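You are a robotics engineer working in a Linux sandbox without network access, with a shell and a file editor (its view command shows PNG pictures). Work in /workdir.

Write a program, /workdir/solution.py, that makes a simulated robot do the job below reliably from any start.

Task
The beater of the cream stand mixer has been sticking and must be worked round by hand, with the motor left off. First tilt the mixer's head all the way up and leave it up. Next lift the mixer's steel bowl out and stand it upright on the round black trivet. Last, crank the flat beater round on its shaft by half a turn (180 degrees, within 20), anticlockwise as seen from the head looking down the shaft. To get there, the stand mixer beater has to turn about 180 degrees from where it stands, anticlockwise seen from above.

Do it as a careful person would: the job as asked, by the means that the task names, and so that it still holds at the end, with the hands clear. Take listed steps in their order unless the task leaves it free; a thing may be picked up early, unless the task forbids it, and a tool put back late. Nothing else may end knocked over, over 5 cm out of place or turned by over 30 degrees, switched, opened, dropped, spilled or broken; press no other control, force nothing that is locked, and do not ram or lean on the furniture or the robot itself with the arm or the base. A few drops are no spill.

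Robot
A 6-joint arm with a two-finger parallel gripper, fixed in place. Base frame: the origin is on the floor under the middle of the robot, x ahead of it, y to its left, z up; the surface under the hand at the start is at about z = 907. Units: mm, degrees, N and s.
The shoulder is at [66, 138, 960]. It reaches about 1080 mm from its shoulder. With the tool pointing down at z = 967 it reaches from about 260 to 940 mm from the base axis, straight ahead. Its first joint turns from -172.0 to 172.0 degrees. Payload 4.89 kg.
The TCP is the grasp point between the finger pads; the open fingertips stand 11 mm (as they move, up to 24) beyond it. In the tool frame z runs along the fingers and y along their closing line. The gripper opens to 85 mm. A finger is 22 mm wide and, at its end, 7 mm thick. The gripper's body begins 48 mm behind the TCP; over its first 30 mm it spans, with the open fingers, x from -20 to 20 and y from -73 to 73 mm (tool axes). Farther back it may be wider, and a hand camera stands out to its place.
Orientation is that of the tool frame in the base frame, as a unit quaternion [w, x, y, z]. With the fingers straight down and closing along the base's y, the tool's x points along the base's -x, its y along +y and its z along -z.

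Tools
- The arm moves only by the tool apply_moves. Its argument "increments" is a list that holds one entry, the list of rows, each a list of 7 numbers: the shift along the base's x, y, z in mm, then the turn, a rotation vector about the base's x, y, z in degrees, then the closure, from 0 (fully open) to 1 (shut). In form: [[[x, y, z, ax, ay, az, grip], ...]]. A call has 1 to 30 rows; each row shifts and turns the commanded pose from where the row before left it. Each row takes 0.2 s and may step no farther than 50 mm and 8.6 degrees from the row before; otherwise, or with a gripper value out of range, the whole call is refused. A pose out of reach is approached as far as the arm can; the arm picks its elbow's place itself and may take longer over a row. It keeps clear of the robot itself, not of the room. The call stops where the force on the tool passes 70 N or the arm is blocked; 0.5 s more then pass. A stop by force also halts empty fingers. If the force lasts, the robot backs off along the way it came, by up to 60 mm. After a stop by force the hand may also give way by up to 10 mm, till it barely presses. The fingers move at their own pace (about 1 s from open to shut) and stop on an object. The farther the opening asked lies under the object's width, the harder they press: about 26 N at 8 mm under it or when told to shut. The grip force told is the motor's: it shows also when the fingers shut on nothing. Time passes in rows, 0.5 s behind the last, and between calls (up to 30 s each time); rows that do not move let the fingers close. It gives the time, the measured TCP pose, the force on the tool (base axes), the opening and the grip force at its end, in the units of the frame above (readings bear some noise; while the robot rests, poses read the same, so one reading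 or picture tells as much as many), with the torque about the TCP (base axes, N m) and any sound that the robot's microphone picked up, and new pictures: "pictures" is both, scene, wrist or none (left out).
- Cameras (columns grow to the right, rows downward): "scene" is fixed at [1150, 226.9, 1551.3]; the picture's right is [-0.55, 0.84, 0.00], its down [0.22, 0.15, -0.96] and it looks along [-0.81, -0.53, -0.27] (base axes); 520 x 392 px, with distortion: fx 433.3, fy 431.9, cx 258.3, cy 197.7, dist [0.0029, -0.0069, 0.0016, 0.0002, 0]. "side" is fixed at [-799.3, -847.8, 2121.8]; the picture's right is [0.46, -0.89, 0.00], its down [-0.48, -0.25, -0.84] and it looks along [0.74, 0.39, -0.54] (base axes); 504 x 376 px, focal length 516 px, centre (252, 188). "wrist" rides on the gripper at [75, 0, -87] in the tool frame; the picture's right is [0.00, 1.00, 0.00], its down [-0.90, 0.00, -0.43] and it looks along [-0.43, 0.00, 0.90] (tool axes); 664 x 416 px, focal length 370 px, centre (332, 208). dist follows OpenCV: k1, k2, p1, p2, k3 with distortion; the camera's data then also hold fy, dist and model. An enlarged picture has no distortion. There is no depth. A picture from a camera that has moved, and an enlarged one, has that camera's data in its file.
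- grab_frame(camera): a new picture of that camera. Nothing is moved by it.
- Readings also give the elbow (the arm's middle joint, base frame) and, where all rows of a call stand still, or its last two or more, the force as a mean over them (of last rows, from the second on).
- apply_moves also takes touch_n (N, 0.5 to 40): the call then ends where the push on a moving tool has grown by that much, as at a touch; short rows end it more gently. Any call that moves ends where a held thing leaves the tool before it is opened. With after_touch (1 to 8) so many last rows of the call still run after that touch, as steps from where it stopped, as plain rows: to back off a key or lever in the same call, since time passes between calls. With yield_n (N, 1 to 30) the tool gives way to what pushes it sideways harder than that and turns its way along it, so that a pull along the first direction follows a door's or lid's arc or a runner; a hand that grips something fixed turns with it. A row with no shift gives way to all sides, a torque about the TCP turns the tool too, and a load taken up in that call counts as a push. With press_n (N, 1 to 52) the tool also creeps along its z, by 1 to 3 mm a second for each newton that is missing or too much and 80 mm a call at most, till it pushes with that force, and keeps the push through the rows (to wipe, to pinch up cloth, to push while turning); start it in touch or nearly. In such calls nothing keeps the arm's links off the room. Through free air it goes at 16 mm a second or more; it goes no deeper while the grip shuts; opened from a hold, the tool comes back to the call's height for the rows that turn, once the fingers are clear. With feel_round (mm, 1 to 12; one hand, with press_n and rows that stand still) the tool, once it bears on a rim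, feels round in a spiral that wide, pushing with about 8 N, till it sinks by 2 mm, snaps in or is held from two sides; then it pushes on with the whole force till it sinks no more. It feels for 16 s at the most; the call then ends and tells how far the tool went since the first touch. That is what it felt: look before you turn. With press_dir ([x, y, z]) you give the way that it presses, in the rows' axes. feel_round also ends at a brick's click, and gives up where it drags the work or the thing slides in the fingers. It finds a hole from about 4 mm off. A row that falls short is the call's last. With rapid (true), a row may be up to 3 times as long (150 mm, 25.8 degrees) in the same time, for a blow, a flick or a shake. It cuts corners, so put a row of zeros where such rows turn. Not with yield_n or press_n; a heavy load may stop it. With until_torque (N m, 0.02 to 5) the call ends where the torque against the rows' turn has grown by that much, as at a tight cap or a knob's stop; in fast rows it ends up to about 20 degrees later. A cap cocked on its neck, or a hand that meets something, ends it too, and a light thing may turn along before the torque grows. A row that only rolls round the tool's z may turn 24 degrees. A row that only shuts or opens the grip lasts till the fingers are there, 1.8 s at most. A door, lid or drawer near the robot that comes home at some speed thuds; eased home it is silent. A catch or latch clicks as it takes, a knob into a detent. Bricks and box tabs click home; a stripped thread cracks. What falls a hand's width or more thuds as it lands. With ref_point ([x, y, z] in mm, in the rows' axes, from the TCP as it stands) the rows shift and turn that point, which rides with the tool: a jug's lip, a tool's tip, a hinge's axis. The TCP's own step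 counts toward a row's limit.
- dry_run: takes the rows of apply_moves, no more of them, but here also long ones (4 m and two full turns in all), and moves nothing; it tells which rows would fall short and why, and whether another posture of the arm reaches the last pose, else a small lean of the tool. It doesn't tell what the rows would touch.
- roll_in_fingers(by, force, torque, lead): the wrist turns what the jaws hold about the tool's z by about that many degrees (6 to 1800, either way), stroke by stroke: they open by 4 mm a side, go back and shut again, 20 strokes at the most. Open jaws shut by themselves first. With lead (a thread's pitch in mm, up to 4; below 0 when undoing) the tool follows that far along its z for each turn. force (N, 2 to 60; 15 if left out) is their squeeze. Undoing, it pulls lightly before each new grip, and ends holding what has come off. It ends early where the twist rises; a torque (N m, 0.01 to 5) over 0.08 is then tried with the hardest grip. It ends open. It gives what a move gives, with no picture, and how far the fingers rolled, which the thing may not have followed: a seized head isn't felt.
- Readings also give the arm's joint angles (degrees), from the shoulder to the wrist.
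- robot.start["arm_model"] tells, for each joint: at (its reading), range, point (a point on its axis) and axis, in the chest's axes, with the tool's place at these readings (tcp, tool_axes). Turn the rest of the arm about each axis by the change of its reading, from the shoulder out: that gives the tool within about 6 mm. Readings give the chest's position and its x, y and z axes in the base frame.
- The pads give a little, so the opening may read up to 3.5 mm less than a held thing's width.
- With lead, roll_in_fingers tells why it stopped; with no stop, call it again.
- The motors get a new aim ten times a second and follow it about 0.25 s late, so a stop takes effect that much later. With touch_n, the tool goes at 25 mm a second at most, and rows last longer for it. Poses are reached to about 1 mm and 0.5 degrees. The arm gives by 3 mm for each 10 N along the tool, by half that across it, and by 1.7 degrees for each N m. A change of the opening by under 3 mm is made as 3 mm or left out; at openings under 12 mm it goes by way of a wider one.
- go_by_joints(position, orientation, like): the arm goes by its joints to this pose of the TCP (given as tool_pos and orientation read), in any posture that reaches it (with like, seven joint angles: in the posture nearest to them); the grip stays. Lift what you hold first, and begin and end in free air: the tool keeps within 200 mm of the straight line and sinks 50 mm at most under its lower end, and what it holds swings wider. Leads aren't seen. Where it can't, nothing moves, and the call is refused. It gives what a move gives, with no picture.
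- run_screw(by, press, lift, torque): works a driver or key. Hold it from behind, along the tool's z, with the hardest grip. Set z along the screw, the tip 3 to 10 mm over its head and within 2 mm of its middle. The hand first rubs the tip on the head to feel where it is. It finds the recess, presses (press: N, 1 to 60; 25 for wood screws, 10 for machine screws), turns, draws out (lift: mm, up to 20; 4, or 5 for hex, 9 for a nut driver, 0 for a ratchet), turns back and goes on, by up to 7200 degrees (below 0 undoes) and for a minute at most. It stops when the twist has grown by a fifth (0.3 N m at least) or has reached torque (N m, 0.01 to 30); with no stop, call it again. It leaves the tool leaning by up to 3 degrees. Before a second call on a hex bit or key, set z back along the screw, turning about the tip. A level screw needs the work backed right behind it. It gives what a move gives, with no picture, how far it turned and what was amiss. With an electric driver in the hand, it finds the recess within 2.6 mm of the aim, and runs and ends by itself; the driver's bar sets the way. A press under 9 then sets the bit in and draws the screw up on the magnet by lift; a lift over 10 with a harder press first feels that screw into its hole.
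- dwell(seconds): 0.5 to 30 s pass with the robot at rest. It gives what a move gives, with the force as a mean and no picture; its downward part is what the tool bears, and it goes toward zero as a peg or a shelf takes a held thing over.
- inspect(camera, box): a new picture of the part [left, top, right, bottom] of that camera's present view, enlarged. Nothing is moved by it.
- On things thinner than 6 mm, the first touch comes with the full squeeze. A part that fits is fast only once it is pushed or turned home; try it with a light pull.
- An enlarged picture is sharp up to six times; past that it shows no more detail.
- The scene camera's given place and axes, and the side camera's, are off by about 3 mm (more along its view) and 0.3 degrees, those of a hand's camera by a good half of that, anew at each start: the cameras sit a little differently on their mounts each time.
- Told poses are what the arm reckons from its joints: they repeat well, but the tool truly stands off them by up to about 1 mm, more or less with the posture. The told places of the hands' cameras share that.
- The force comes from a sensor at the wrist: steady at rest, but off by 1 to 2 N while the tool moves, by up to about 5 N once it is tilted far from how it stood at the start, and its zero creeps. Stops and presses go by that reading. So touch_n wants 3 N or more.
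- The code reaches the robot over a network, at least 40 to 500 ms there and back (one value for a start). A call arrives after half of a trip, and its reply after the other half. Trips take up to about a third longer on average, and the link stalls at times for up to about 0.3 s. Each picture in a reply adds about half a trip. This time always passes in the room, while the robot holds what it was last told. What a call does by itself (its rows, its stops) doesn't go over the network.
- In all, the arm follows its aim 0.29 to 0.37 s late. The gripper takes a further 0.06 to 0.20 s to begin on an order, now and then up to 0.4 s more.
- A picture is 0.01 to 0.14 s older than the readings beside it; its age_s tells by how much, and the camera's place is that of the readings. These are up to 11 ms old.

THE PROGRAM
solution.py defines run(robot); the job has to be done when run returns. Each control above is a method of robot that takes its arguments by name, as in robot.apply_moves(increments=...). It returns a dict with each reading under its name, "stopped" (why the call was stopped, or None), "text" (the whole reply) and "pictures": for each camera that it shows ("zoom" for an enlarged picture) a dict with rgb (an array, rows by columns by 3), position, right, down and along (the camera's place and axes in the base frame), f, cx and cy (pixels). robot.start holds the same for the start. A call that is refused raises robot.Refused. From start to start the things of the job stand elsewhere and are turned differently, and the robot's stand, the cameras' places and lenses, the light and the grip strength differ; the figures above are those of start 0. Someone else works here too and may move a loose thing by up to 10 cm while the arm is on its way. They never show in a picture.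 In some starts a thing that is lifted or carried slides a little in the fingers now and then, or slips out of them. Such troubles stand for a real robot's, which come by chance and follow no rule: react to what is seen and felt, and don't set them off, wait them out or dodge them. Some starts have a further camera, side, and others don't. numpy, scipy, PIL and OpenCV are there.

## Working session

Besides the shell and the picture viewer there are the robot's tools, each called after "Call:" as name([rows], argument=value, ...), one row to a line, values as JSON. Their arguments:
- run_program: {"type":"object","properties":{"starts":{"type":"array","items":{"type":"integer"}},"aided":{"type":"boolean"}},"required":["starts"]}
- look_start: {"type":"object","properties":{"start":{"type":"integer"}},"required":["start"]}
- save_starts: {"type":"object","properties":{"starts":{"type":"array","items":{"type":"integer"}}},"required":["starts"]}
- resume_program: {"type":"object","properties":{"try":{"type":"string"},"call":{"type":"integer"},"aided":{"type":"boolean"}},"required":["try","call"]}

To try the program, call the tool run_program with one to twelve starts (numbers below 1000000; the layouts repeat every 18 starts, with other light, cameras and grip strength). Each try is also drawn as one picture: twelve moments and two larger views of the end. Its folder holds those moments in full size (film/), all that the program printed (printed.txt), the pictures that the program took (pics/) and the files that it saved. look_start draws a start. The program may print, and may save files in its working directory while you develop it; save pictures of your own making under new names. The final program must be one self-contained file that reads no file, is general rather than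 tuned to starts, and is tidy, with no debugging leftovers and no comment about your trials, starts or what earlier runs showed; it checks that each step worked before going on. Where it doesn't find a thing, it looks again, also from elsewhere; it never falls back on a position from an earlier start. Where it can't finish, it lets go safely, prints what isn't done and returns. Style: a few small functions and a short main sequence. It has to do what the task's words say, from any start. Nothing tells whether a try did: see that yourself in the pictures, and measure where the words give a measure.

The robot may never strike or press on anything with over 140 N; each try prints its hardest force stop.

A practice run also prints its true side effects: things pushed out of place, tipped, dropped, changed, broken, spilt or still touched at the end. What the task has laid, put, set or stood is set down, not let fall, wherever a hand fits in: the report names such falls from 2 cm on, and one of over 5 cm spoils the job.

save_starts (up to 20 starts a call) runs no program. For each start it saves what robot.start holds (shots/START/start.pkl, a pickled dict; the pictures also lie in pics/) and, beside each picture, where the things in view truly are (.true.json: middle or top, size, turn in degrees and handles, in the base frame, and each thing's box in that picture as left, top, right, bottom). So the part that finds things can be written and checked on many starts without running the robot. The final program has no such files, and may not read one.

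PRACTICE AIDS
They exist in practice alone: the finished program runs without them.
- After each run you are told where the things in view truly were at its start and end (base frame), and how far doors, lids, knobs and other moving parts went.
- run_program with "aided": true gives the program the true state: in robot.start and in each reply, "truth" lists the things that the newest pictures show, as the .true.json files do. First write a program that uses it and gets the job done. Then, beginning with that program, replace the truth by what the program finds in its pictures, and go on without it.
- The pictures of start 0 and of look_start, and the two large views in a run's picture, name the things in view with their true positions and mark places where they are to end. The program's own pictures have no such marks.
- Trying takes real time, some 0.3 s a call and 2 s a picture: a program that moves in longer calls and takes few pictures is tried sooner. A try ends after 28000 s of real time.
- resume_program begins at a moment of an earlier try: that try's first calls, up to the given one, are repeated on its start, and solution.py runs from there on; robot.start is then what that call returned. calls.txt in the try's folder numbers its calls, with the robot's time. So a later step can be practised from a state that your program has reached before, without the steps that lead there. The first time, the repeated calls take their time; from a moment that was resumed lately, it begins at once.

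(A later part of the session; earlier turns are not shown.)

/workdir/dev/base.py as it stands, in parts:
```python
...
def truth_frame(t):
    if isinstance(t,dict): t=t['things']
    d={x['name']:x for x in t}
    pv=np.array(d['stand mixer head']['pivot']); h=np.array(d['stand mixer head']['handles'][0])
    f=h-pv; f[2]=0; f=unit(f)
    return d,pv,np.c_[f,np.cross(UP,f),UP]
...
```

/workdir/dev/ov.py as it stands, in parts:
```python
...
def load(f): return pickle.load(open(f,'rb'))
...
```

```bash
cd /workdir; ls; ls dev runs; cat dev/base.py; cat dev/a1.py
```

```text
dev
dump.py
m_scene_0.png
m_scene_1.png
m_side_0.png
m_side_1.png
m_wrist_0.png
m_wrist_1.png
pics
runs
shots
solution.py
start0
t.png
dev:
a1.py
base.py
clr.py
e1.py
e2.py
e3.py
e4.py
e5.py
e6.py
ik1.py
ik2.py
kin.py
m1.py
m2.py
m3.py
m4.py
mont.py
ov.py
t.py

runs:
002_start0
003_start0
004_start0
005_start0
006_start0
007_start0
007_start5
008_start5
009_start0
009_start5
010_start0
010_start5
011_start1
011_start2
011_start3
011_start4
011_start6
011_start7
011_start8
011_start9
import numpy as np, cv2, pickle, json
from scipy.spatial.transform import Rotation as Rot
np.set_printoptions(precision=1,suppress=True,linewidth=200)
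UP=np.array([0,0,1.])
def unit(v):
    v=np.asarray(v,float); return v/np.linalg.norm(v)
def frame(z,x):
    z=unit(z); x=unit(np.asarray(x,float)-z*(np.asarray(x,float)@z)); return np.c_[x,np.cross(z,x),z]
def rot(axis,deg): return Rot.from_rotvec(unit(axis)*np.radians(deg)).as_matrix()
class Arm:
    def __init__(s,robot):
        s.r=robot; s.last=robot.start; s.grip=0.0; s.n=0
        s.am=robot.start.get('arm_model')
    @property
    def p(s): return np.array(s.last['tool_pos'],float)
    @property
    def R(s):
        w,x,y,z=s.last['orientation']; return Rot.from_quat([x,y,z,w]).as_matrix()
    def log(s,tag=''):
        l=s.last
        print(tag,'t',l['time_s'],'p',l['tool_pos'],'F',l['wrist_force'],'T',l['ft_torque'],'w',l['gripper_width'],l['finger_force'],'q',l['joint angles'],'stop',l['stopped'])
    def rows(s,rows,**kw):
        for i in range(0,len(rows),30):
            s.last=s.r.apply_moves(increments=[[list(map(float,r)) for r in rows[i:i+30]]],**kw)
            if s.last['stopped']: break
        return s.last
    def path(s,poses,step=40,turn=7,hold=0,**kw):
        p,R=s.p,s.R; rows=[]
        for p1,R1 in poses:
            rv=np.degrees(Rot.from_matrix(R1@R.T).as_rotvec()); d=p1-p
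            n=max(1,int(np.ceil(max(np.linalg.norm(d)/step,np.linalg.norm(rv)/turn))))
            rows+=[[*(d/n),*(rv/n),s.grip]]*n; p,R=p1,R1
        rows+=[[0]*6+[s.grip]]*hold
        return s.rows(rows,**kw)
    def move(s,p,R=None,**kw): return s.path([(np.asarray(p,float),s.R if R is None else R)],**kw)
    def close(s,g):
        s.grip=g; return s.rows([[0]*6+[g]])
    def look_pose(s,cam,target,up=UP):
        C=frame(np.asarray(target)-cam,up)   # x = picture up
        R=C@rot([0,1,0],25.5)
        return cam-R@np.array([75,0,-87.]),R
    def snap(s,name,box=None,cam='wrist'):
        r=s.r.grab_frame(camera=cam) if box is None else s.r.inspect(camera=cam,box=[int(b) for b in box])
        pic=list(r['pictures'].values())[0] if box is None and cam not in r['pictures'] else r['pictures'][cam if box is None else 'zoom']
        pickle.dump(dict(pic=pic,truth=r.get('truth'),p=s.p,R=s.R),open(f'{name}.pkl','wb'))
        cv2.imwrite(f'{name}.png',pic['rgb'][:,:,::-1])
        return pic
def truth_frame(t):
    if isinstance(t,dict): t=t['things']
    d={x['name']:x for x in t}
    pv=np.array(d['stand mixer head']['pivot']); h=np.array(d['stand mixer head']['handles'][0])
    f=h-pv; f[2]=0; f=unit(f)
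    return d,pv,np.c_[f,np.cross(UP,f),UP]
AM={'at': [-2.44, -4.95, 0.0, 81.96, 77.14, 89.99, -2.48], 'range': [[-170.0, 170.0], [-95.0, 112.0], [0.0, 0.0], [2.0, 164.0], [-66.0, 273.0], [-170.0, 170.0], [-175.0, 175.0]], 'point': [[60.0, 0.0, 0.0], [65.9, 137.9, 0.0], [65.9, 137.9, 0.0], [23.6, 8.6, 423.4], [405.2, -7.7, 511.6], [410.6, 119.2, 511.6], [510.8, 114.9, 411.8]], 'axis': [[0.0, 0.0, 1.0], [0.0426, 0.9991, 0.0], [0.0, 0.0, 0.0], [0.0426, 0.9991, 0.0], [-0.0426, -0.9991, 0.0], [-0.9991, 0.0426, -0.0024], [0.0024, 0.0001, -1.0]], 'tcp': [511.1, 114.9, 269.8], 'tool_axes': [[-1.0, -0.0008, -0.0024], [-0.0008, 1.0, 0.0001], [0.0024, 0.0001, -1.0]]}
CH=np.array([0,0,960.]); IDX=[0,1,3,4,5,6]; RNG=np.array(AM['range'])[IDX]
def fk(q6):
    R=np.eye(3); t=np.zeros(3); pts=[]; axs=[]
    for q,i in zip(q6,IDX):
        a=unit(AM['axis'][i]); p=np.array(AM['point'][i])
        pts.append(R@p+t+CH); axs.append(R@a)
        Ri=Rot.from_rotvec(a*np.radians(q-AM['at'][i])).as_matrix()
        t=R@(p-Ri@p)+t; R=R@Ri
    return R@np.array(AM['tcp'])+t+CH, R@np.array(AM['tool_axes']).T, np.array(pts), np.array(axs)
def ik(p,R,q0):
    q=np.array(q0,float)
    for it in range(200):
        P,M,pts,axs=fk(q)
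        e=np.r_[p-P,200*Rot.from_matrix(R@M.T).as_rotvec()]
        if np.linalg.norm(e)<0.05: return q
        J=np.vstack([np.cross(axs,P-pts).T,200*axs.T])
        d=np.degrees(np.linalg.solve(J.T@J+25*np.eye(6),J.T@e))
        q+=d*min(1,10/np.abs(d).max())
def quat(R):
    x,y,z,w=Rot.from_matrix(R).as_quat(); return [float(w),float(x),float(y),float(z)]
def goj(a,p,R,like=None):
    kw={} if like is None else dict(like=[float(v) for v in np.insert(like,2,0)])
    a.last=a.r.go_by_joints(position=[float(v) for v in p],orientation=quat(R),**kw)
LEVEL=[0,100,100,90,0]
def W(pv,M,*v): return pv+M@np.array(v,float)
def view(cam,target,up,row=9):
    C=frame(np.asarray(target)-cam,up)@rot([0,1,0],row*-1)
    R=C@rot([0,1,0],25.5)
    return cam-R@np.array([75,0,-87.]),R
def things(a,cam='side'):
    out={}
    for c in ['scene']:
        for x in a.r.grab_frame(camera=c)['truth']: out[x['name']]=x
    return out
def run(robot):
    a=Arm(robot); rs=np.random.RandomState(int(robot.start['tool_pos'][0]*10))
    D={}
    def snap(n):
        r=robot.grab_frame(camera='wrist'); [D.setdefault(x['name'],{}).update(x) for x in r['truth']]
        pickle.dump(dict(pic=r['pictures']['wrist'],truth={k:dict(v) for k,v in D.items()},seen=[x['name'] for x in r['truth']],p=a.p,R=a.R,w=r.get('gripper_width',a.last['gripper_width'])),open(f'{n}.pkl','wb'))
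        cv2.imwrite(f'{n}.png',r['pictures']['wrist']['rgb'][:,:,::-1])
        a.log(n); print('    ',{k[-6:]:(v.get('centre',v.get('top')),v.get('now',v.get('tilt'))) for k,v in D.items() if k in('stand mixer head','mixer bowl','trivet','stand mixer beater') and k in [x['name'] for x in r['truth']]})
    D.update({x['name']:x for x in robot.start['truth']})
    d,pv,M=truth_frame(robot.start['truth']); f,l=M[:,0],M[:,1]
    C=np.array(d['stand mixer head']['centre'])+np.r_[rs.uniform(-40,40,2),0]
    dr=unit((C-[60,0,0])*[1,1,0]); brg=np.degrees(np.arctan2(dr[1],dr[0]))-15
    if a.p[2]<1400: a.move([a.p[0]-80,a.p[1],1440])
    a.move(*view(C-dr*330+UP*300,C-UP*40,-UP)); snap('v1')
    d,pv,M=truth_frame(list(D.values())); f,l=M[:,0],M[:,1]
    a.move(*view(W(pv,M,470,0,330),W(pv,M,220,0,60),-UP)); snap('v2')
    R0=frame(-f,l)
    a.path([(W(pv,M,420,0,190),rot(l,-30)@R0),(W(pv,M,400,0,56),R0)]); snap('v3')
    d,pv,M=truth_frame(list(D.values())); f,l=M[:,0],M[:,1]; R0=frame(-f,l)
    a.grip=0.5
    a.move(W(pv,M,340,0,56),R0)
    a.move(W(pv,M,309,0,56),R0,step=15,touch_n=8); a.log('at')
    a.close(1); a.log('clamp'); a.close(0.8); a.log('ease')
    arc=lambda t:(pv+rot(l,-t)@M@[309,0,56],rot(l,-t)@R0)
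    a.path([arc(t) for t in np.linspace(0,46,17)[1:]]); a.log('46')
    a.path([arc(t) for t in np.linspace(46,55,10)[1:]],touch_n=8); a.log('top')
    v=M.T@(a.p-pv); print('angle',np.degrees(np.arctan2(v[2],v[0])-np.arctan2(56,309)))
    a.close(0.45)
    a.move(a.p-a.R[:,2]*70); snap('v4')
    # bowl grasp frame
    phi=np.radians(55); r=f*np.cos(phi)+l*np.sin(phi); t=np.cross(UP,r)
    z=-UP*np.cos(np.radians(48))-t*np.sin(np.radians(48))
    Rg=rot(t,4)@frame(z,UP)
    a.grip=0
    a.move(W(pv,M,330,60,330),rot(l,-70)@R0)
    a.move(*view(W(pv,M,420,290,270),W(pv,M,300,290,-214),f,0)); snap('v5')
    c=np.array(D['mixer bowl']['centre'],float); yw=np.radians(D['mixer bowl']['yaw']); c=c-18.5*np.array([np.cos(yw),np.sin(yw),0])+UP*75
    g=c+r*98-UP*10
    a.grip=0.62
    a.move(g+r*40+UP*50-Rg[:,2]*70,Rg); snap('v6')
    a.move(g-Rg[:,2]*60,Rg); snap('v7')
    c=np.array(D['mixer bowl']['centre'],float); yw=np.radians(D['mixer bowl']['yaw']); c=c-18.5*np.array([np.cos(yw),np.sin(yw),0])+UP*75
    g=c+r*98-UP*10
    a.move(g,Rg,step=15,touch_n=6,hold=3); a.log('at'); F0=np.array(a.last['wrist_force'])
    a.close(1); a.log('pinch')
    a.path([(g+UP*8,Rg),(g+UP*18+r*10,Rg)],step=5,hold=3); snap('v8')
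    T=np.array(D['trivet']['centre'])+UP*9 if 'centre' in D['trivet'] else np.array(D['trivet']['top'])
    turn=np.degrees(np.arctan2(T[1],T[0]-60)-np.arctan2(c[1],c[0]-60))
    def hold(cc,k):
        Q=rot(UP,turn*k); return cc+Q@(g-c),Q@Rg
    c1=c+l*110+f*25+UP*18
    a.path([hold(c1,0.3)],step=20,hold=2); snap('v9')
    T=np.array(D['trivet']['centre'])+UP*9 if 'centre' in D['trivet'] else np.array(D['trivet']['top'])
    c2=np.r_[T[:2],c1[2]]
    a.path([hold(c2,1)],step=20,hold=3); snap('v10')
    print(things(a).get('trivet'),things(a).get('mixer bowl'))
    a.move(a.p-UP*60,step=5,touch_n=9); a.log('down'); print('height over nominal',a.p[2]-(T[2]+140))
    a.close(0.62); a.log('open')
    a.move(a.p-a.R[:,2]*60); 
    a.move(a.p+UP*60); snap('v11')
    a.grip=0
    a.move(*view(T+UP*440+f*130,T+UP*60,f,4)); snap('v12')
    # crank
    a.move(W(pv,M,470,100,180),frame(-UP,f)); a.log('pre flip')
    Q=rot(l,-50); f2=Q@f; u2=Q@UP; H=lambda *v: pv+Q@M@np.array(v,float)
    goj(a,W(pv,M,360,0,130),frame(-f,UP),[brg,0,110,20,-100,0]); snap('v13')
    a.move(H(205,0,-240),rot(l,-22)@frame(u2,f2)); snap('v14')
    a.move(H(205,0,-240),rot(l,-22)@frame(u2,l)); snap('v15')
```

```bash
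cd /workdir; cat dev/ov.py dev/mont.py; cat runs/011_start2/printed.txt | cut -c1-260; ls runs/011_start2
```

```text
from base import *
def load(f): return pickle.load(open(f,'rb'))
def proj(pic,P):
    d=np.asarray(P,float)-pic['position']; z=d@pic['along']
    return np.stack([pic['cx']+pic['f']*(d@pic['right'])/z,pic['cy']+pic.get('fy',pic['f'])*(d@pic['down'])/z],-1)
def ray(pic,u,v):
    return unit(pic['along']+pic['right']*(u-pic['cx'])/pic['f']+pic['down']*(v-pic['cy'])/pic['f'])
def draw(im,pic,P,col=(0,255,0),s=1,closed=False):
    uv=(proj(pic,P))*s-0.5
    cv2.polylines(im,[np.round(uv*16).astype(np.int32)],closed,col,1,cv2.LINE_AA,4)
def big(pic,s): return cv2.resize(pic['rgb'][:,:,::-1],None,fx=s,fy=s,interpolation=cv2.INTER_CUBIC)
def circ(c,r,n=72):
    t=np.linspace(0,2*np.pi,n+1); return np.asarray(c)+r*np.c_[np.cos(t),np.sin(t),0*t]
import sys,cv2,numpy as np
def mont(files,cols=2,out='/workdir/t.png',w=664,h=416):
    ims=[]
    for f in files:
        im=cv2.imread(f) if isinstance(f,str) else f
        s=min(w/im.shape[1],h/im.shape[0]); im=cv2.resize(im,None,fx=s,fy=s,interpolation=cv2.INTER_AREA if s<1 else cv2.INTER_LINEAR)
        c=np.zeros((h,w,3),np.uint8); c[:im.shape[0],:im.shape[1]]=im[:h,:w]
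        if isinstance(f,str): cv2.putText(c,f[-28:],(4,14),0,0.45,(0,255,255),1)
        ims.append(c)
    while len(ims)%cols: ims.append(ims[0]*0)
    cv2.imwrite(out,np.vstack([np.hstack(ims[i:i+cols]) for i in range(0,len(ims),cols)]))
if __name__=='__main__':
    c=int(sys.argv[1]); w=664 if c<=2 else 1600//c
    mont(sys.argv[2:],c,w=w,h=w*416//664)
v1 t 2.6 p [521.3, -297.6, 1451.4] F [0.7, 0.5, -0.3] T [-0.02, 0.05, -0.03] w 85.3 0.0 q [-50.8, 1.9, 0.0, 50.9, 79.1, 81.7, -16.1] stop None
     {'r head': ([735.0, -418.0, 1193.0], -0.0), 'r bowl': ([667.0, -371.0, 1023.0], 0), 'trivet': ([365.0, -430.0, 926.0], None), 'beater': ([680.0, -358.0, 1035.0], 0.0)}
v2 t 4.8 p [574.0, -240.5, 1424.9] F [-0.2, -0.6, -0.8] T [0.09, -0.09, 0.05] w 85.3 0.0 q [-36.3, 4.5, 0.0, 52.4, 82.8, 95.5, 10.6] stop None
     {'r head': ([735.0, -418.0, 1193.0], -0.0), 'r bowl': ([667.0, -371.0, 1023.0], 0), 'trivet': ([365.0, -430.0, 926.0], None), 'beater': ([680.0, -358.0, 1035.0], 0.0)}
v3 t 10.0 p [549.8, -213.0, 1195.5] F [1.1, -0.2, -2.1] T [-0.09, -0.25, -0.05] w 85.3 0.0 q [-30.1, 4.2, 0.0, 132.8, 226.4, 107.5, -89.9] stop None
     {'r head': ([735.0, -418.0, 1193.0], -0.0), 'r bowl': ([667.0, -371.0, 1023.0], 0), 'trivet': ([365.0, -430.0, 917.0], 0), 'beater': ([680.0, -358.0, 1035.0], 0.0)}
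at t 14.5 p [610.0, -281.0, 1196.4] F [1.7, 0.4, -2.8] T [-0.17, -0.3, -0.17] w 42.9 0.1 q [-34.3, 13.5, 0.0, 121.3, 224.8, 103.5, -90.1] stop None
clamp t 16.4 p [611.3, -281.5, 1195.6] F [4.2, -1.2, -1.8] T [-0.07, -0.27, -0.22] w 10.8 42.8 q [-34.2, 13.7, 0.0, 121.2, 224.6, 103.5, -90.1] stop None
ease t 17.8 p [611.1, -281.2, 1196.4] F [1.4, -0.3, -2.6] T [-0.14, -0.31, -0.07] w 17.3 0.0 q [-34.2, 13.9, 0.0, 121.2, 225.4, 103.5, -90.3] stop None
46 t 21.9 p [700.4, -380.0, 1400.4] F [-1.4, 1.6, -6.2] T [0.01, -0.11, 0.1] w 17.6 2.5 q [-38.9, 18.5, 0.0, 50.0, 111.7, 96.6, -83.5] stop None
top t 24.2 p [715.2, -396.7, 1415.6] F [-3.5, 3.2, -3.0] T [0.08, 0.02, 0.0] w 17.6 2.7 q [-39.7, 27.5, 0.0, 30.8, 96.6, 95.0, -83.7] stop stopped in row 7: the force on the tool changed by as much as was asked; the commanded pose now lies on the row's line, a
angle 50.693067673781826
v4 t 28.2 p [686.2, -364.8, 1470.1] F [0.7, -0.7, -1.3] T [0.08, -0.03, 0.02] w 47.2 0.0 q [-39.1, 27.9, 0.0, 20.0, 85.7, 95.2, -83.2] stop None
     {'r head': ([792.0, -481.0, 1269.0], 50.0), 'r bowl': ([667.0, -371.0, 1023.0], 0), 'trivet': ([365.0, -430.0, 917.0], 0), 'beater': ([676.0, -353.0, 1229.0], 0.0)}
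v5 t 34.3 p [358.9, -434.8, 1310.4] F [0.3, 0.3, 0.2] T [-0.03, 0.04, 0.02] w 85.3 0.1 q [-68.3, 17.5, 0.0, 41.6, 47.7, 94.0, -20.2] stop None
     {'r head': ([792.0, -481.0, 1269.0], 50.0), 'r bowl': ([667.0, -371.0, 1023.0], 0), 'trivet': ([365.0, -430.0, 917.0], 0), 'beater': ([676.0, -353.0, 1229.0], 0.0)}
v6 t 36.9 p [483.6, -428.5, 1225.2] F [0.6, 0.6, 0.1] T [-0.1, 0.12, 0.05] w 32.1 0.0 q [-62.0, 47.8, 0.0, 5.6, 19.0, 80.7, 4.4] stop None
     {'r head': ([792.0, -481.0, 1269.0], 50.0), 'r bowl': ([667.0, -371.0, 1023.0], 0), 'trivet': ([365.0, -430.0, 917.0], 0), 'beater': ([676.0, -353.0, 1229.0], 0.0)}
v7 t 39.0 p [551.0, -417.8, 1159.1] F [1.1, 0.8, 0.5] T [-0.17, 0.17, 0.13] w 32.1 0.0 q [-59.0, 55.7, 0.0, 3.8, 18.1, 72.8, 11.5] stop None
     {'r head': ([792.0, -481.0, 1269.0], 50.0), 'r bowl': ([667.0, -371.0, 1023.0], 0), 'trivet': ([365.0, -430.0, 917.0], 0), 'beater': ([676.0, -353.0, 1229.0], 0.0)}
at t 42.9 p [568.2, -391.1, 1120.7] F [1.9, 1.3, 0.8] T [-0.14, 0.2, 0.19] w 32.1 0.2 q [-57.3, 46.1, 0.0, 29.0, 32.3, 70.0, 14.1] stop stopped in row 5: the force on the tool changed by as much as was asked; the commanded pose now lies on the row's line, as f
pinch t 44.4 p [569.1, -392.0, 1119.6] F [1.5, 1.3, 0.6] T [-0.22, 0.2, 0.18] w 0.0 32.2 q [-57.3, 46.3, 0.0, 28.7, 32.2, 70.0, 14.1] stop None
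v8 t 47.9 p [573.4, -372.7, 1105.3] F [1.3, 0.9, -0.4] T [-0.06, 0.18, 0.16] w 0.0 32.7 q [-56.6, 43.4, 0.0, 36.7, 36.1, 68.4, 15.7] stop None
     {'r head': ([792.0, -481.0, 1269.0], 50.0), 'r bowl': ([679.0, -366.0, 1023.0], 0), 'trivet': ([365.0, -430.0, 917.0], 0), 'beater': ([676.0, -353.0, 1229.0], 0.0)}
v9 t 50.7 p [484.6, -413.0, 1106.4] F [1.5, 1.1, 0.2] T [-0.14, 0.21, 0.16] w 0.0 32.6 q [-65.8, 35.9, 0.0, 49.2, 40.3, 69.6, 14.0] stop None
     {'r head': ([792.0, -481.0, 1269.0], 50.0), 'r bowl': ([679.0, -366.0, 1023.0], 0), 'trivet': ([365.0, -430.0, 917.0], 0), 'beater': ([676.0, -353.0, 1229.0], 0.0)}
v10 t 54.9 p [270.9, -401.0, 1106.2] F [1.9, 1.6, -0.1] T [-0.13, 0.22, 0.13] w 0.0 32.8 q [-88.9, 15.1, 0.0, 79.4, 48.7, 73.4, 9.7] stop None
     {'r head': ([792.0, -481.0, 1269.0], 50.0), 'r bowl': ([679.0, -366.0, 1023.0], 0), 'trivet': ([365.0, -430.0, 917.0], 0), 'beater': ([676.0, -353.0, 1229.0], 0.0)}
{'name': 'trivet', 'centre': [365.0, -430.0, 917.0], 'size': [180.0, 180.0, 18.0], 'yaw': 76.0, 'tilt': 0, 'foot_top_z': [908.0, 926.0]} {'name': 'mixer bowl', 'centre': [679.0, -366.0, 1023.0], 'size': [237.0, 200.0, 150.0], 'yaw': -141.0, 'tilt': 0, 'foot_to
down t 59.8 p [271.0, -401.3, 1046.1] F [1.5, 1.1, 0.4] T [-0.15, 0.22, 0.14] w 0.0 32.3 q [-88.9, 16.4, 0.0, 86.6, 57.2, 73.4, 9.7] stop None
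height over nominal -19.90000000000009
open t 61.5 p [270.9, -401.3, 1046.1] F [1.4, 1.4, 0.5] T [-0.19, 0.21, 0.12] w 32.1 0.0 q [-88.9, 16.4, 0.0, 86.6, 57.3, 73.4, 9.7] stop None
v11 t 64.1 p [254.3, -442.6, 1146.4] F [1.7, 0.8, -0.5] T [-0.04, 0.2, 0.13] w 32.1 0.0 q [-90.5, 20.3, 0.0, 66.5, 40.9, 74.6, 8.5] stop None
     {'r head': ([792.0, -481.0, 1269.0], 50.0), 'r bowl': ([679.0, -366.0, 1023.0], 0), 'trivet': ([365.0, -430.0, 917.0], 0), 'beater': ([676.0, -353.0, 1229.0], 0.0)}
v12 t 67.7 p [326.2, -386.4, 1276.5] F [-0.1, 0.0, -0.5] T [0.02, -0.02, 0.01] w 84.8 0.1 q [-71.4, -0.7, 0.0, 70.1, 66.9, 91.1, -23.6] stop None
     {'r head': ([792.0, -481.0, 1269.0], 50.0), 'r bowl': ([679.0, -366.0, 1023.0], 0), 'trivet': ([365.0, -430.0, 917.0], 0), 'beater': ([676.0, -353.0, 1229.0], 0.0)}
pre flip t 70.2 p [427.7, -229.1, 1319.4] F [-0.5, -0.3, -0.5] T [0.06, -0.08, 0.01] w 84.8 0.1 q [-49.8, -5.0, 0.0, 68.0, 63.0, 90.2, -1.8] stop None
v13 t 75.1 p [575.9, -243.1, 1269.7] F [0.9, -0.1, -1.9] T [-0.07, -0.25, -0.02] w 84.8 0.1 q [-32.2, -8.0, 0.0, 99.6, 1.7, -105.5, 0.1] stop None
     {'r head': ([792.0, -481.0, 1269.0], 50.0), 'r bowl': ([679.0, -366.0, 1023.0], 0), 'trivet': ([365.0, -430.0, 917.0], 0), 'beater': ([676.0, -353.0, 1229.0], 0.0)}
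v14 t 77.3 p [606.7, -276.3, 1143.0] F [1.7, -0.2, -2.9] T [-0.18, -0.39, -0.08] w 84.8 0.1 q [-34.3, 3.7, 0.0, 120.5, 52.6, -103.1, -4.2] stop None
     {'r head': ([792.0, -481.0, 1269.0], 50.0), 'r bowl': ([679.0, -366.0, 1023.0], 0), 'trivet': ([365.0, -430.0, 917.0], 0), 'beater': ([676.0, -353.0, 1229.0], 0.0)}
v15 t 81.3 p [606.6, -275.9, 1143.1] F [1.4, 0.0, -2.6] T [-0.14, -0.37, -0.09] w 84.8 0.1 q [-34.3, 3.7, 0.0, 120.6, 52.7, -102.9, 85.7] stop None
     {'r head': ([792.0, -481.0, 1269.0], 50.0), 'r bowl': ([682.0, -364.0, 1023.0], 0), 'trivet': ([365.0, -430.0, 917.0], 0), 'beater': ([676.0, -353.0, 1229.0], 0.0)}
calls.txt
film
film.png
pics
printed.txt
solution.py
v1.pkl
v1.png
v10.pkl
v10.png
v11.pkl
v11.png
v12.pkl
v12.png
v13.pkl
v13.png
v14.pkl
v14.png
v15.pkl
v15.png
v2.pkl
v2.png
v3.pkl
v3.png
v4.pkl
v4.png
v5.pkl
v5.png
v6.pkl
v6.png
v7.pkl
v7.png
v8.pkl
v8.png
v9.pkl
v9.png
```

```bash
cd /workdir; python3 dev/mont.py 2 runs/011_start2/v{5,6,7,8}.png; cat dev/clr.py; cat runs/011_start2/calls.txt | sed -n 14,26p | cut -c1-300; for i in 1 3 4 6 7 8 9; do grep -E "^(v6|v7|at|v8)" runs/011_start$i/printed.txt | tail -4 | sed -E 's/F \[.*q /q /' | cut -c1-120; done
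```

```text
from base import *
from scipy.spatial import cKDTree
def box(x0,x1,y0,y1,z0,z1,st=6):
    g=np.stack(np.meshgrid(*[np.linspace(a,b,max(2,int(abs(b-a)/st)+1)) for a,b in((x0,x1),(y0,y1),(z0,z1))]),-1).reshape(-1,3); return g
def cyl(r,z0,z1):
    t=np.linspace(0,6.283,30); return np.array([[r*np.cos(a),r*np.sin(a),z] for a in t for z in np.linspace(z0,z1,25)])
def gripper(w):
    h=w/2
    return np.vstack([box(-11,11,-h-8,h+8,-15,24),box(-14,14,-h-22,h+22,-40,-15),box(-20,20,-58-h*.35,58+h*.35,-90,-45),cyl(41,-290,-90),box(-60,-38,-16,16,-122,-78),box(62,102,-20,20,-118,-80)])
half=np.array([(0,-57),(45,-61),(57,-70),(60,-86),(57,-133),(50,-148),(8,-178),(0,-181)],float)
pr=np.vstack([np.linspace(a,b,6) for a,b in zip(half[:-1],half[1:])])
t=np.linspace(0,6.283,60)
B=np.array([[205+r*np.cos(a),r*np.sin(a),s] for r,s in pr for a in t])
HD=np.vstack([box(-30,275,-62,62,-5,115,10),cyl(43,-28,-5)+[205,0,0]])
Q=rot([0,1,0],-50)
tree=cKDTree(np.vstack([B,HD])@Q.T)
f,l=np.eye(3)[:2]
if __name__=='__main__':
  for phi in [0,20,40,50,60,70,75]:
    out=[]
    for tilt in [-45,-30,25,35,45,55]:
        r=f*np.cos(np.radians(phi))+l*np.sin(np.radians(phi)); tt=np.cross(r,UP)
        z=-UP*np.cos(np.radians(tilt))-tt*np.sin(np.radians(tilt))
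        R=rot(np.cross(UP,r),3)@frame(z,tt*np.sign(tilt))
        g=np.array([205,0,-42])+r*98-UP*10
        d=[tree.query(p+gripper(w)@R.T)[0].min() for p,w in[(g,30),(g+UP*20,6),(g-R[:,2]*55,30),(g+UP*50,30)]]
        out.append('%d:'%tilt+'/'.join('%2d'%v for v in d))
    print(phi,'  '.join(out))
14 28.2 s apply_moves
15 28.5 s grab_frame
16 30.4 s apply_moves
17 34.3 s apply_moves
18 34.6 s grab_frame
19 36.9 s apply_moves
20 37.3 s grab_frame
21 39.0 s apply_moves
22 39.3 s grab_frame
23 42.9 s apply_moves
24 44.4 s apply_moves
25 47.9 s apply_moves
26 48.2 s grab_frame
v6 t 35.5 p [567.1, -297.0, 1187.2] q [-51.8, 39.0, 0.0, 31.8, 25.8, 70.6, 13.2] stop None
v7 t 37.1 p [604.6, -279.3, 1130.8] q [-48.6, 39.4, 0.0, 39.9, 35.0, 68.2, 15.5] stop None
at t 41.3 p [594.6, -234.7, 1090.6] q [-46.8, 32.2, 0.0, 57.6, 46.3, 66.9, 17.0] stop None
v8 t 45.5 p [585.9, -237.7, 1109.0] q [-47.7, 31.0, 0.0, 56.7, 44.2, 67.0, 16.5] stop None
v6 t 32.6 p [562.1, -337.2, 1194.0] q [-54.5, 45.8, 0.0, 18.4, 19.1, 71.0, 12.6] stop None
v7 t 33.9 p [598.9, -321.5, 1136.8] q [-51.5, 44.1, 0.0, 30.8, 30.4, 68.8, 15.0] stop None
at t 37.8 p [591.7, -277.8, 1097.1] q [-49.7, 35.4, 0.0, 51.4, 43.1, 67.5, 16.5] stop None
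v8 t 41.6 p [582.8, -279.0, 1114.9] q [-50.6, 34.3, 0.0, 50.6, 41.2, 67.5, 15.2] stop None
v6 t 32.9 p [548.6, -390.7, 1183.8] q [-58.7, 55.4, 0.0, 1.4, 11.8, 70.4, 13.3] stop None
v7 t 34.3 p [588.1, -379.8, 1128.9] q [-55.8, 50.1, 0.0, 21.0, 26.7, 68.4, 15.5] stop None
at t 38.3 p [585.4, -334.6, 1088.5] q [-54.0, 39.5, 0.0, 46.1, 41.9, 67.1, 17.0] stop None
v8 t 42.2 p [575.0, -335.8, 1105.9] q [-54.8, 38.3, 0.0, 45.4, 40.1, 67.4, 15.6] stop None
v6 t 32.5 p [506.3, -413.0, 1196.7] q [-63.3, 47.4, 0.0, 15.1, 17.4, 70.8, 12.9] stop None
v7 t 33.8 p [545.9, -403.7, 1140.2] q [-60.4, 45.2, 0.0, 28.3, 29.0, 68.4, 15.3] stop None
at t 37.7 p [544.8, -359.0, 1099.8] q [-58.6, 35.9, 0.0, 50.2, 42.5, 67.4, 16.6] stop None
v8 t 41.6 p [536.1, -359.4, 1118.3] q [-59.4, 35.1, 0.0, 48.8, 40.1, 67.6, 15.6] stop None
v6 t 31.9 p [526.7, -302.0, 1189.5] q [-54.4, 34.0, 0.0, 39.7, 27.8, 73.3, 10.6] stop None
v7 t 33.1 p [561.9, -284.3, 1131.3] q [-51.4, 34.1, 0.0, 48.5, 37.3, 70.5, 12.5] stop None
at t 37.0 p [551.3, -240.6, 1092.9] q [-49.5, 27.8, 0.0, 63.8, 47.0, 69.7, 14.0] stop None
v8 t 40.7 p [543.9, -243.9, 1109.3] q [-50.4, 27.0, 0.0, 62.6, 44.9, 69.9, 13.2] stop None
v6 t 34.4 p [508.1, -366.5, 1190.6] q [-61.3, 36.2, 0.0, 36.0, 27.7, 69.8, 13.9] stop None
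v7 t 35.9 p [546.9, -355.4, 1133.0] q [-58.2, 36.8, 0.0, 43.8, 36.8, 67.6, 16.3] stop None
at t 40.0 p [546.2, -311.6, 1092.5] q [-56.3, 30.5, 0.0, 60.0, 47.3, 66.3, 17.8] stop None
v8 t 44.1 p [536.9, -312.1, 1111.0] q [-57.1, 29.4, 0.0, 58.9, 45.0, 66.5, 16.9] stop None
v6 t 32.3 p [524.3, -349.2, 1192.1] q [-59.1, 36.8, 0.0, 34.9, 26.9, 69.5, 14.4] stop None
v7 t 33.6 p [563.3, -338.0, 1134.9] q [-55.9, 37.6, 0.0, 42.4, 36.0, 67.3, 16.8] stop None
at t 37.5 p [561.6, -294.1, 1095.1] q [-54.0, 30.8, 0.0, 59.2, 47.2, 65.9, 18.3] stop None
v8 t 41.4 p [551.7, -294.7, 1112.9] q [-54.9, 29.6, 0.0, 58.5, 45.0, 65.8, 16.7] stop None
```

View /workdir/t.png

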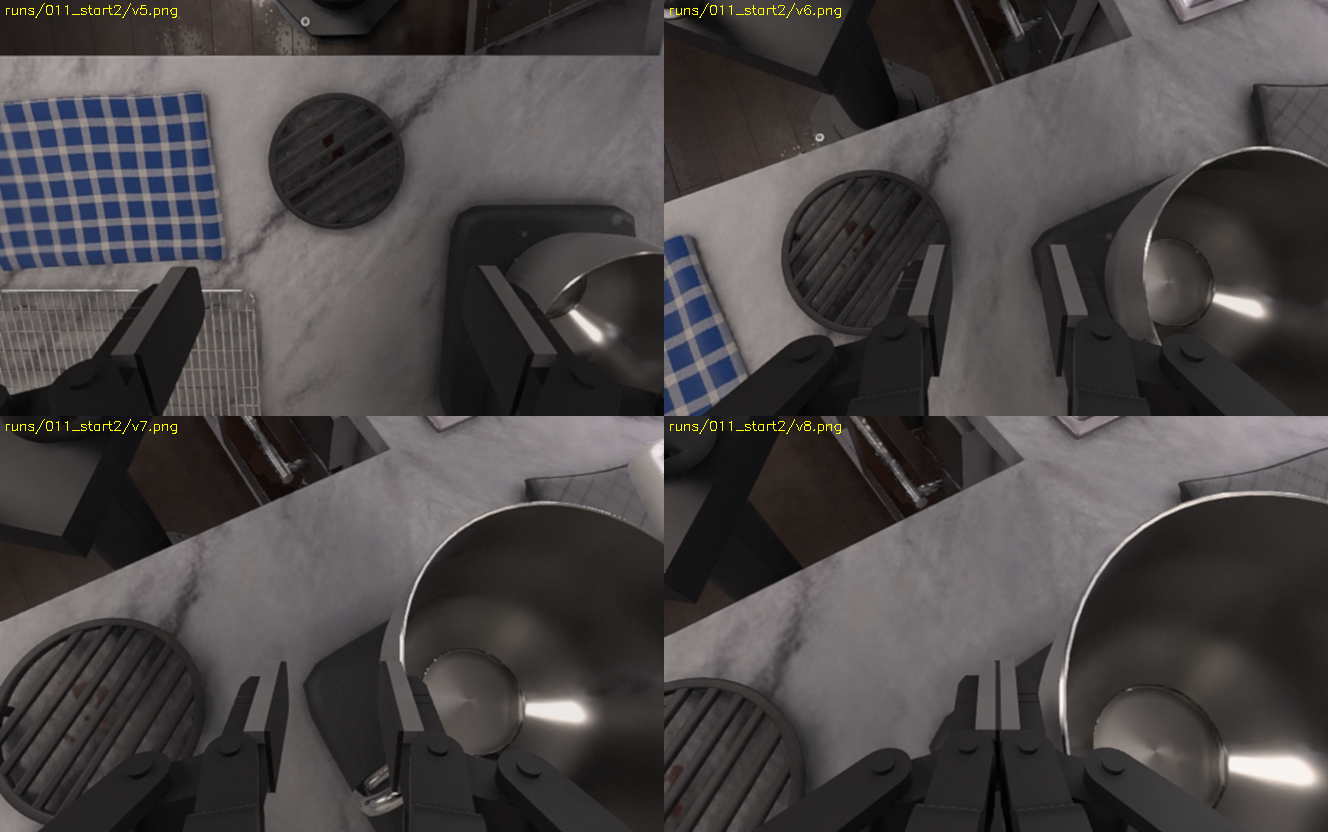

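```bash
cd /workdir/dev; python3 clr.py; cat > ik3.py <<'E'
from base import *
import glob
L=[]
for s in range(18):
    t=[]
    for fn in sorted(glob.glob(f'../shots/{s}/**/*.true.json',recursive=True)):
        j=json.load(open(fn)); t+= j['things'] if isinstance(j,dict) else j
    d,pv,M=truth_frame(t); L.append((d,pv,M))
    tv=d.get('trivet'); 
    print(s,pv,'base in mixer',M.T@(np.array([60,0,960.])-pv),'dist',np.linalg.norm((pv+M@[205,0,0]-[60,0,0])[:2]).round(), 'triv',None if tv is None else M.T@(np.array(tv.get('centre',tv.get('top')))-pv))
pickle.dump(L,open('layouts.pkl','wb'))
E
python3 ik3.py
```

```text
0 -45:20/ 8/18/ 1  -30: 2/ 1/ 0/ 0  25: 1/ 1/ 1/ 0  35: 8/ 2/ 2/ 0  45:20/ 8/18/ 1  55:29/20/34/ 1
20 -45:21/ 9/22/ 0  -30: 5/ 2/ 1/ 0  25: 1/ 0/ 0/ 0  35: 5/ 1/ 1/ 0  45:18/ 6/18/ 0  55:24/17/35/ 0
40 -45:24/13/27/ 1  -30: 4/ 1/ 2/ 0  25: 1/ 0/ 1/ 0  35: 1/ 0/ 0/ 0  45:11/ 0/12/ 0  55:27/10/29/ 0
50 -45:27/15/30/ 1  -30: 6/ 1/ 6/ 0  25: 0/ 0/ 0/ 0  35: 3/ 0/ 1/ 0  45: 9/ 1/ 7/ 0  55:23/ 8/24/ 0
60 -45:29/17/31/ 1  -30:10/ 1/ 7/ 0  25: 1/ 0/ 1/ 0  35: 4/ 1/ 1/ 0  45:10/ 3/ 7/ 1  55:22/ 9/21/ 1
70 -45:31/20/31/ 0  -30:12/ 4/ 6/ 1  25: 2/ 1/ 1/ 0  35: 5/ 1/ 0/ 0  45:14/ 6/11/ 1  55:24/14/23/ 1
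75 -45:32/21/31/ 0  -30:13/ 4/ 5/ 1  25: 2/ 0/ 0/ 1  35: 7/ 2/ 2/ 1  45:16/ 6/13/ 1  55:26/16/25/ 0
0 [ 750. -517. 1138.] base in mixer [ 833.3  221.4 -178. ] dist 666.0 triv [ 367.7  269.1 -214. ]
1 [ 847. -341. 1143.] base in mixer [ 822.1  244.7 -183. ] dist 664.0 triv [ 384.3  287.2 -214. ]
2 [ 818. -510. 1140.] base in mixer [ 886.9  219.4 -180. ] dist 716.0 triv [ 363.4  282.  -214. ]
3 [ 840. -393. 1148.] base in mixer [ 842.4  230.5 -188. ] dist 678.0 triv [ 407.8  315.3 -214. ]
4 [ 822. -470. 1140.] base in mixer [ 863.9  235.  -180. ] dist 700.0 triv [ 324.9  275.3 -214. ]
5 [ 891. -312. 1150.] base in mixer [ 842.5  279.4 -190. ] dist 696.0 triv [ 316.6  329.  -214. ]
6 [ 772. -513. 1151.] base in mixer [ 846.   233.3 -191. ] dist 682.0 triv [ 352.7  282.2 -214. ]
7 [ 806. -342. 1143.] base in mixer [ 795.2  202.7 -183. ] dist 624.0 triv [ 366.2  307.3 -214. ]
8 [ 775. -462. 1144.] base in mixer [ 811.8  256.3 -184. ] dist 659.0 triv [ 410.7  314.3 -214. ]
9 [ 794. -437. 1147.] base in mixer [ 812.4  264.1 -187. ] dist 662.0 triv [ 386.4  298.3 -214. ]
10 [ 853. -376. 1143.] base in mixer [ 834.6  271.5 -183. ] dist 686.0 triv [ 208.3  261.5 -214. ]
11 [ 841. -453. 1150.] base in mixer [ 876.8  215.5 -190. ] dist 705.0 triv [ 401.2  275.4 -214. ]
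12 [ 755. -502. 1148.] base in mixer [ 832.8  203.7 -188. ] dist 660.0 triv [ 388.9  254.6 -214. ]
13 [ 827. -379. 1135.] base in mixer [ 817.2  253.3 -175. ] dist 663.0 triv [ 372.8  275.4 -214. ]
14 [ 753. -495. 1150.] base in mixer [ 828.6  196.9 -190. ] dist 654.0 triv [ 259.6  267.2 -214. ]
15 [ 840. -444. 1138.] base in mixer [ 857.2  265.9 -178. ] dist 704.0 triv [ 367.9  321.3 -214. ]
16 [ 847. -472. 1145.] base in mixer [ 890.2  222.7 -185. ] dist 721.0 triv [ 198.   250.3 -214. ]
17 [ 848. -404. 1143.] base in mixer [ 855.2  229.6 -183. ] dist 690.0 triv [ 347.5  298.6 -214. ]
```

```bash
cd /workdir; python3 dev/mont.py 4 runs/011_start3/v{1,2,3,4,5,6,7,8,9,10,11,12,13,14,15}.png; cat > dev/t.py <<'E'
from base import *
L=pickle.load(open('layouts.pkl','rb'))
for d,pv,M in L:
    b=d.get('mixer bowl'); 
    print(round((b['yaw']-np.degrees(np.arctan2(M[1,0],M[0,0])))%360), end=' ')
print(); print(list(L[0][0].keys())); print(list(L[10][0].keys()))
E
cd dev; python3 t.py
```

```text
90 90 90 90 90 90 90 90 90 90 90 90 90 90 90 90 90 90 
['stand mixer head', 'mixer bowl', 'trivet', 'stand mixer beater', 'front right hob knob', 'back right hob knob', 'back left hob knob', 'hob grate', 'oven temperature dial']
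['stand mixer head', 'mixer bowl', 'trivet', 'stand mixer beater', 'front right hob knob', 'back right hob knob', 'oven temperature dial', 'hob grate']
```

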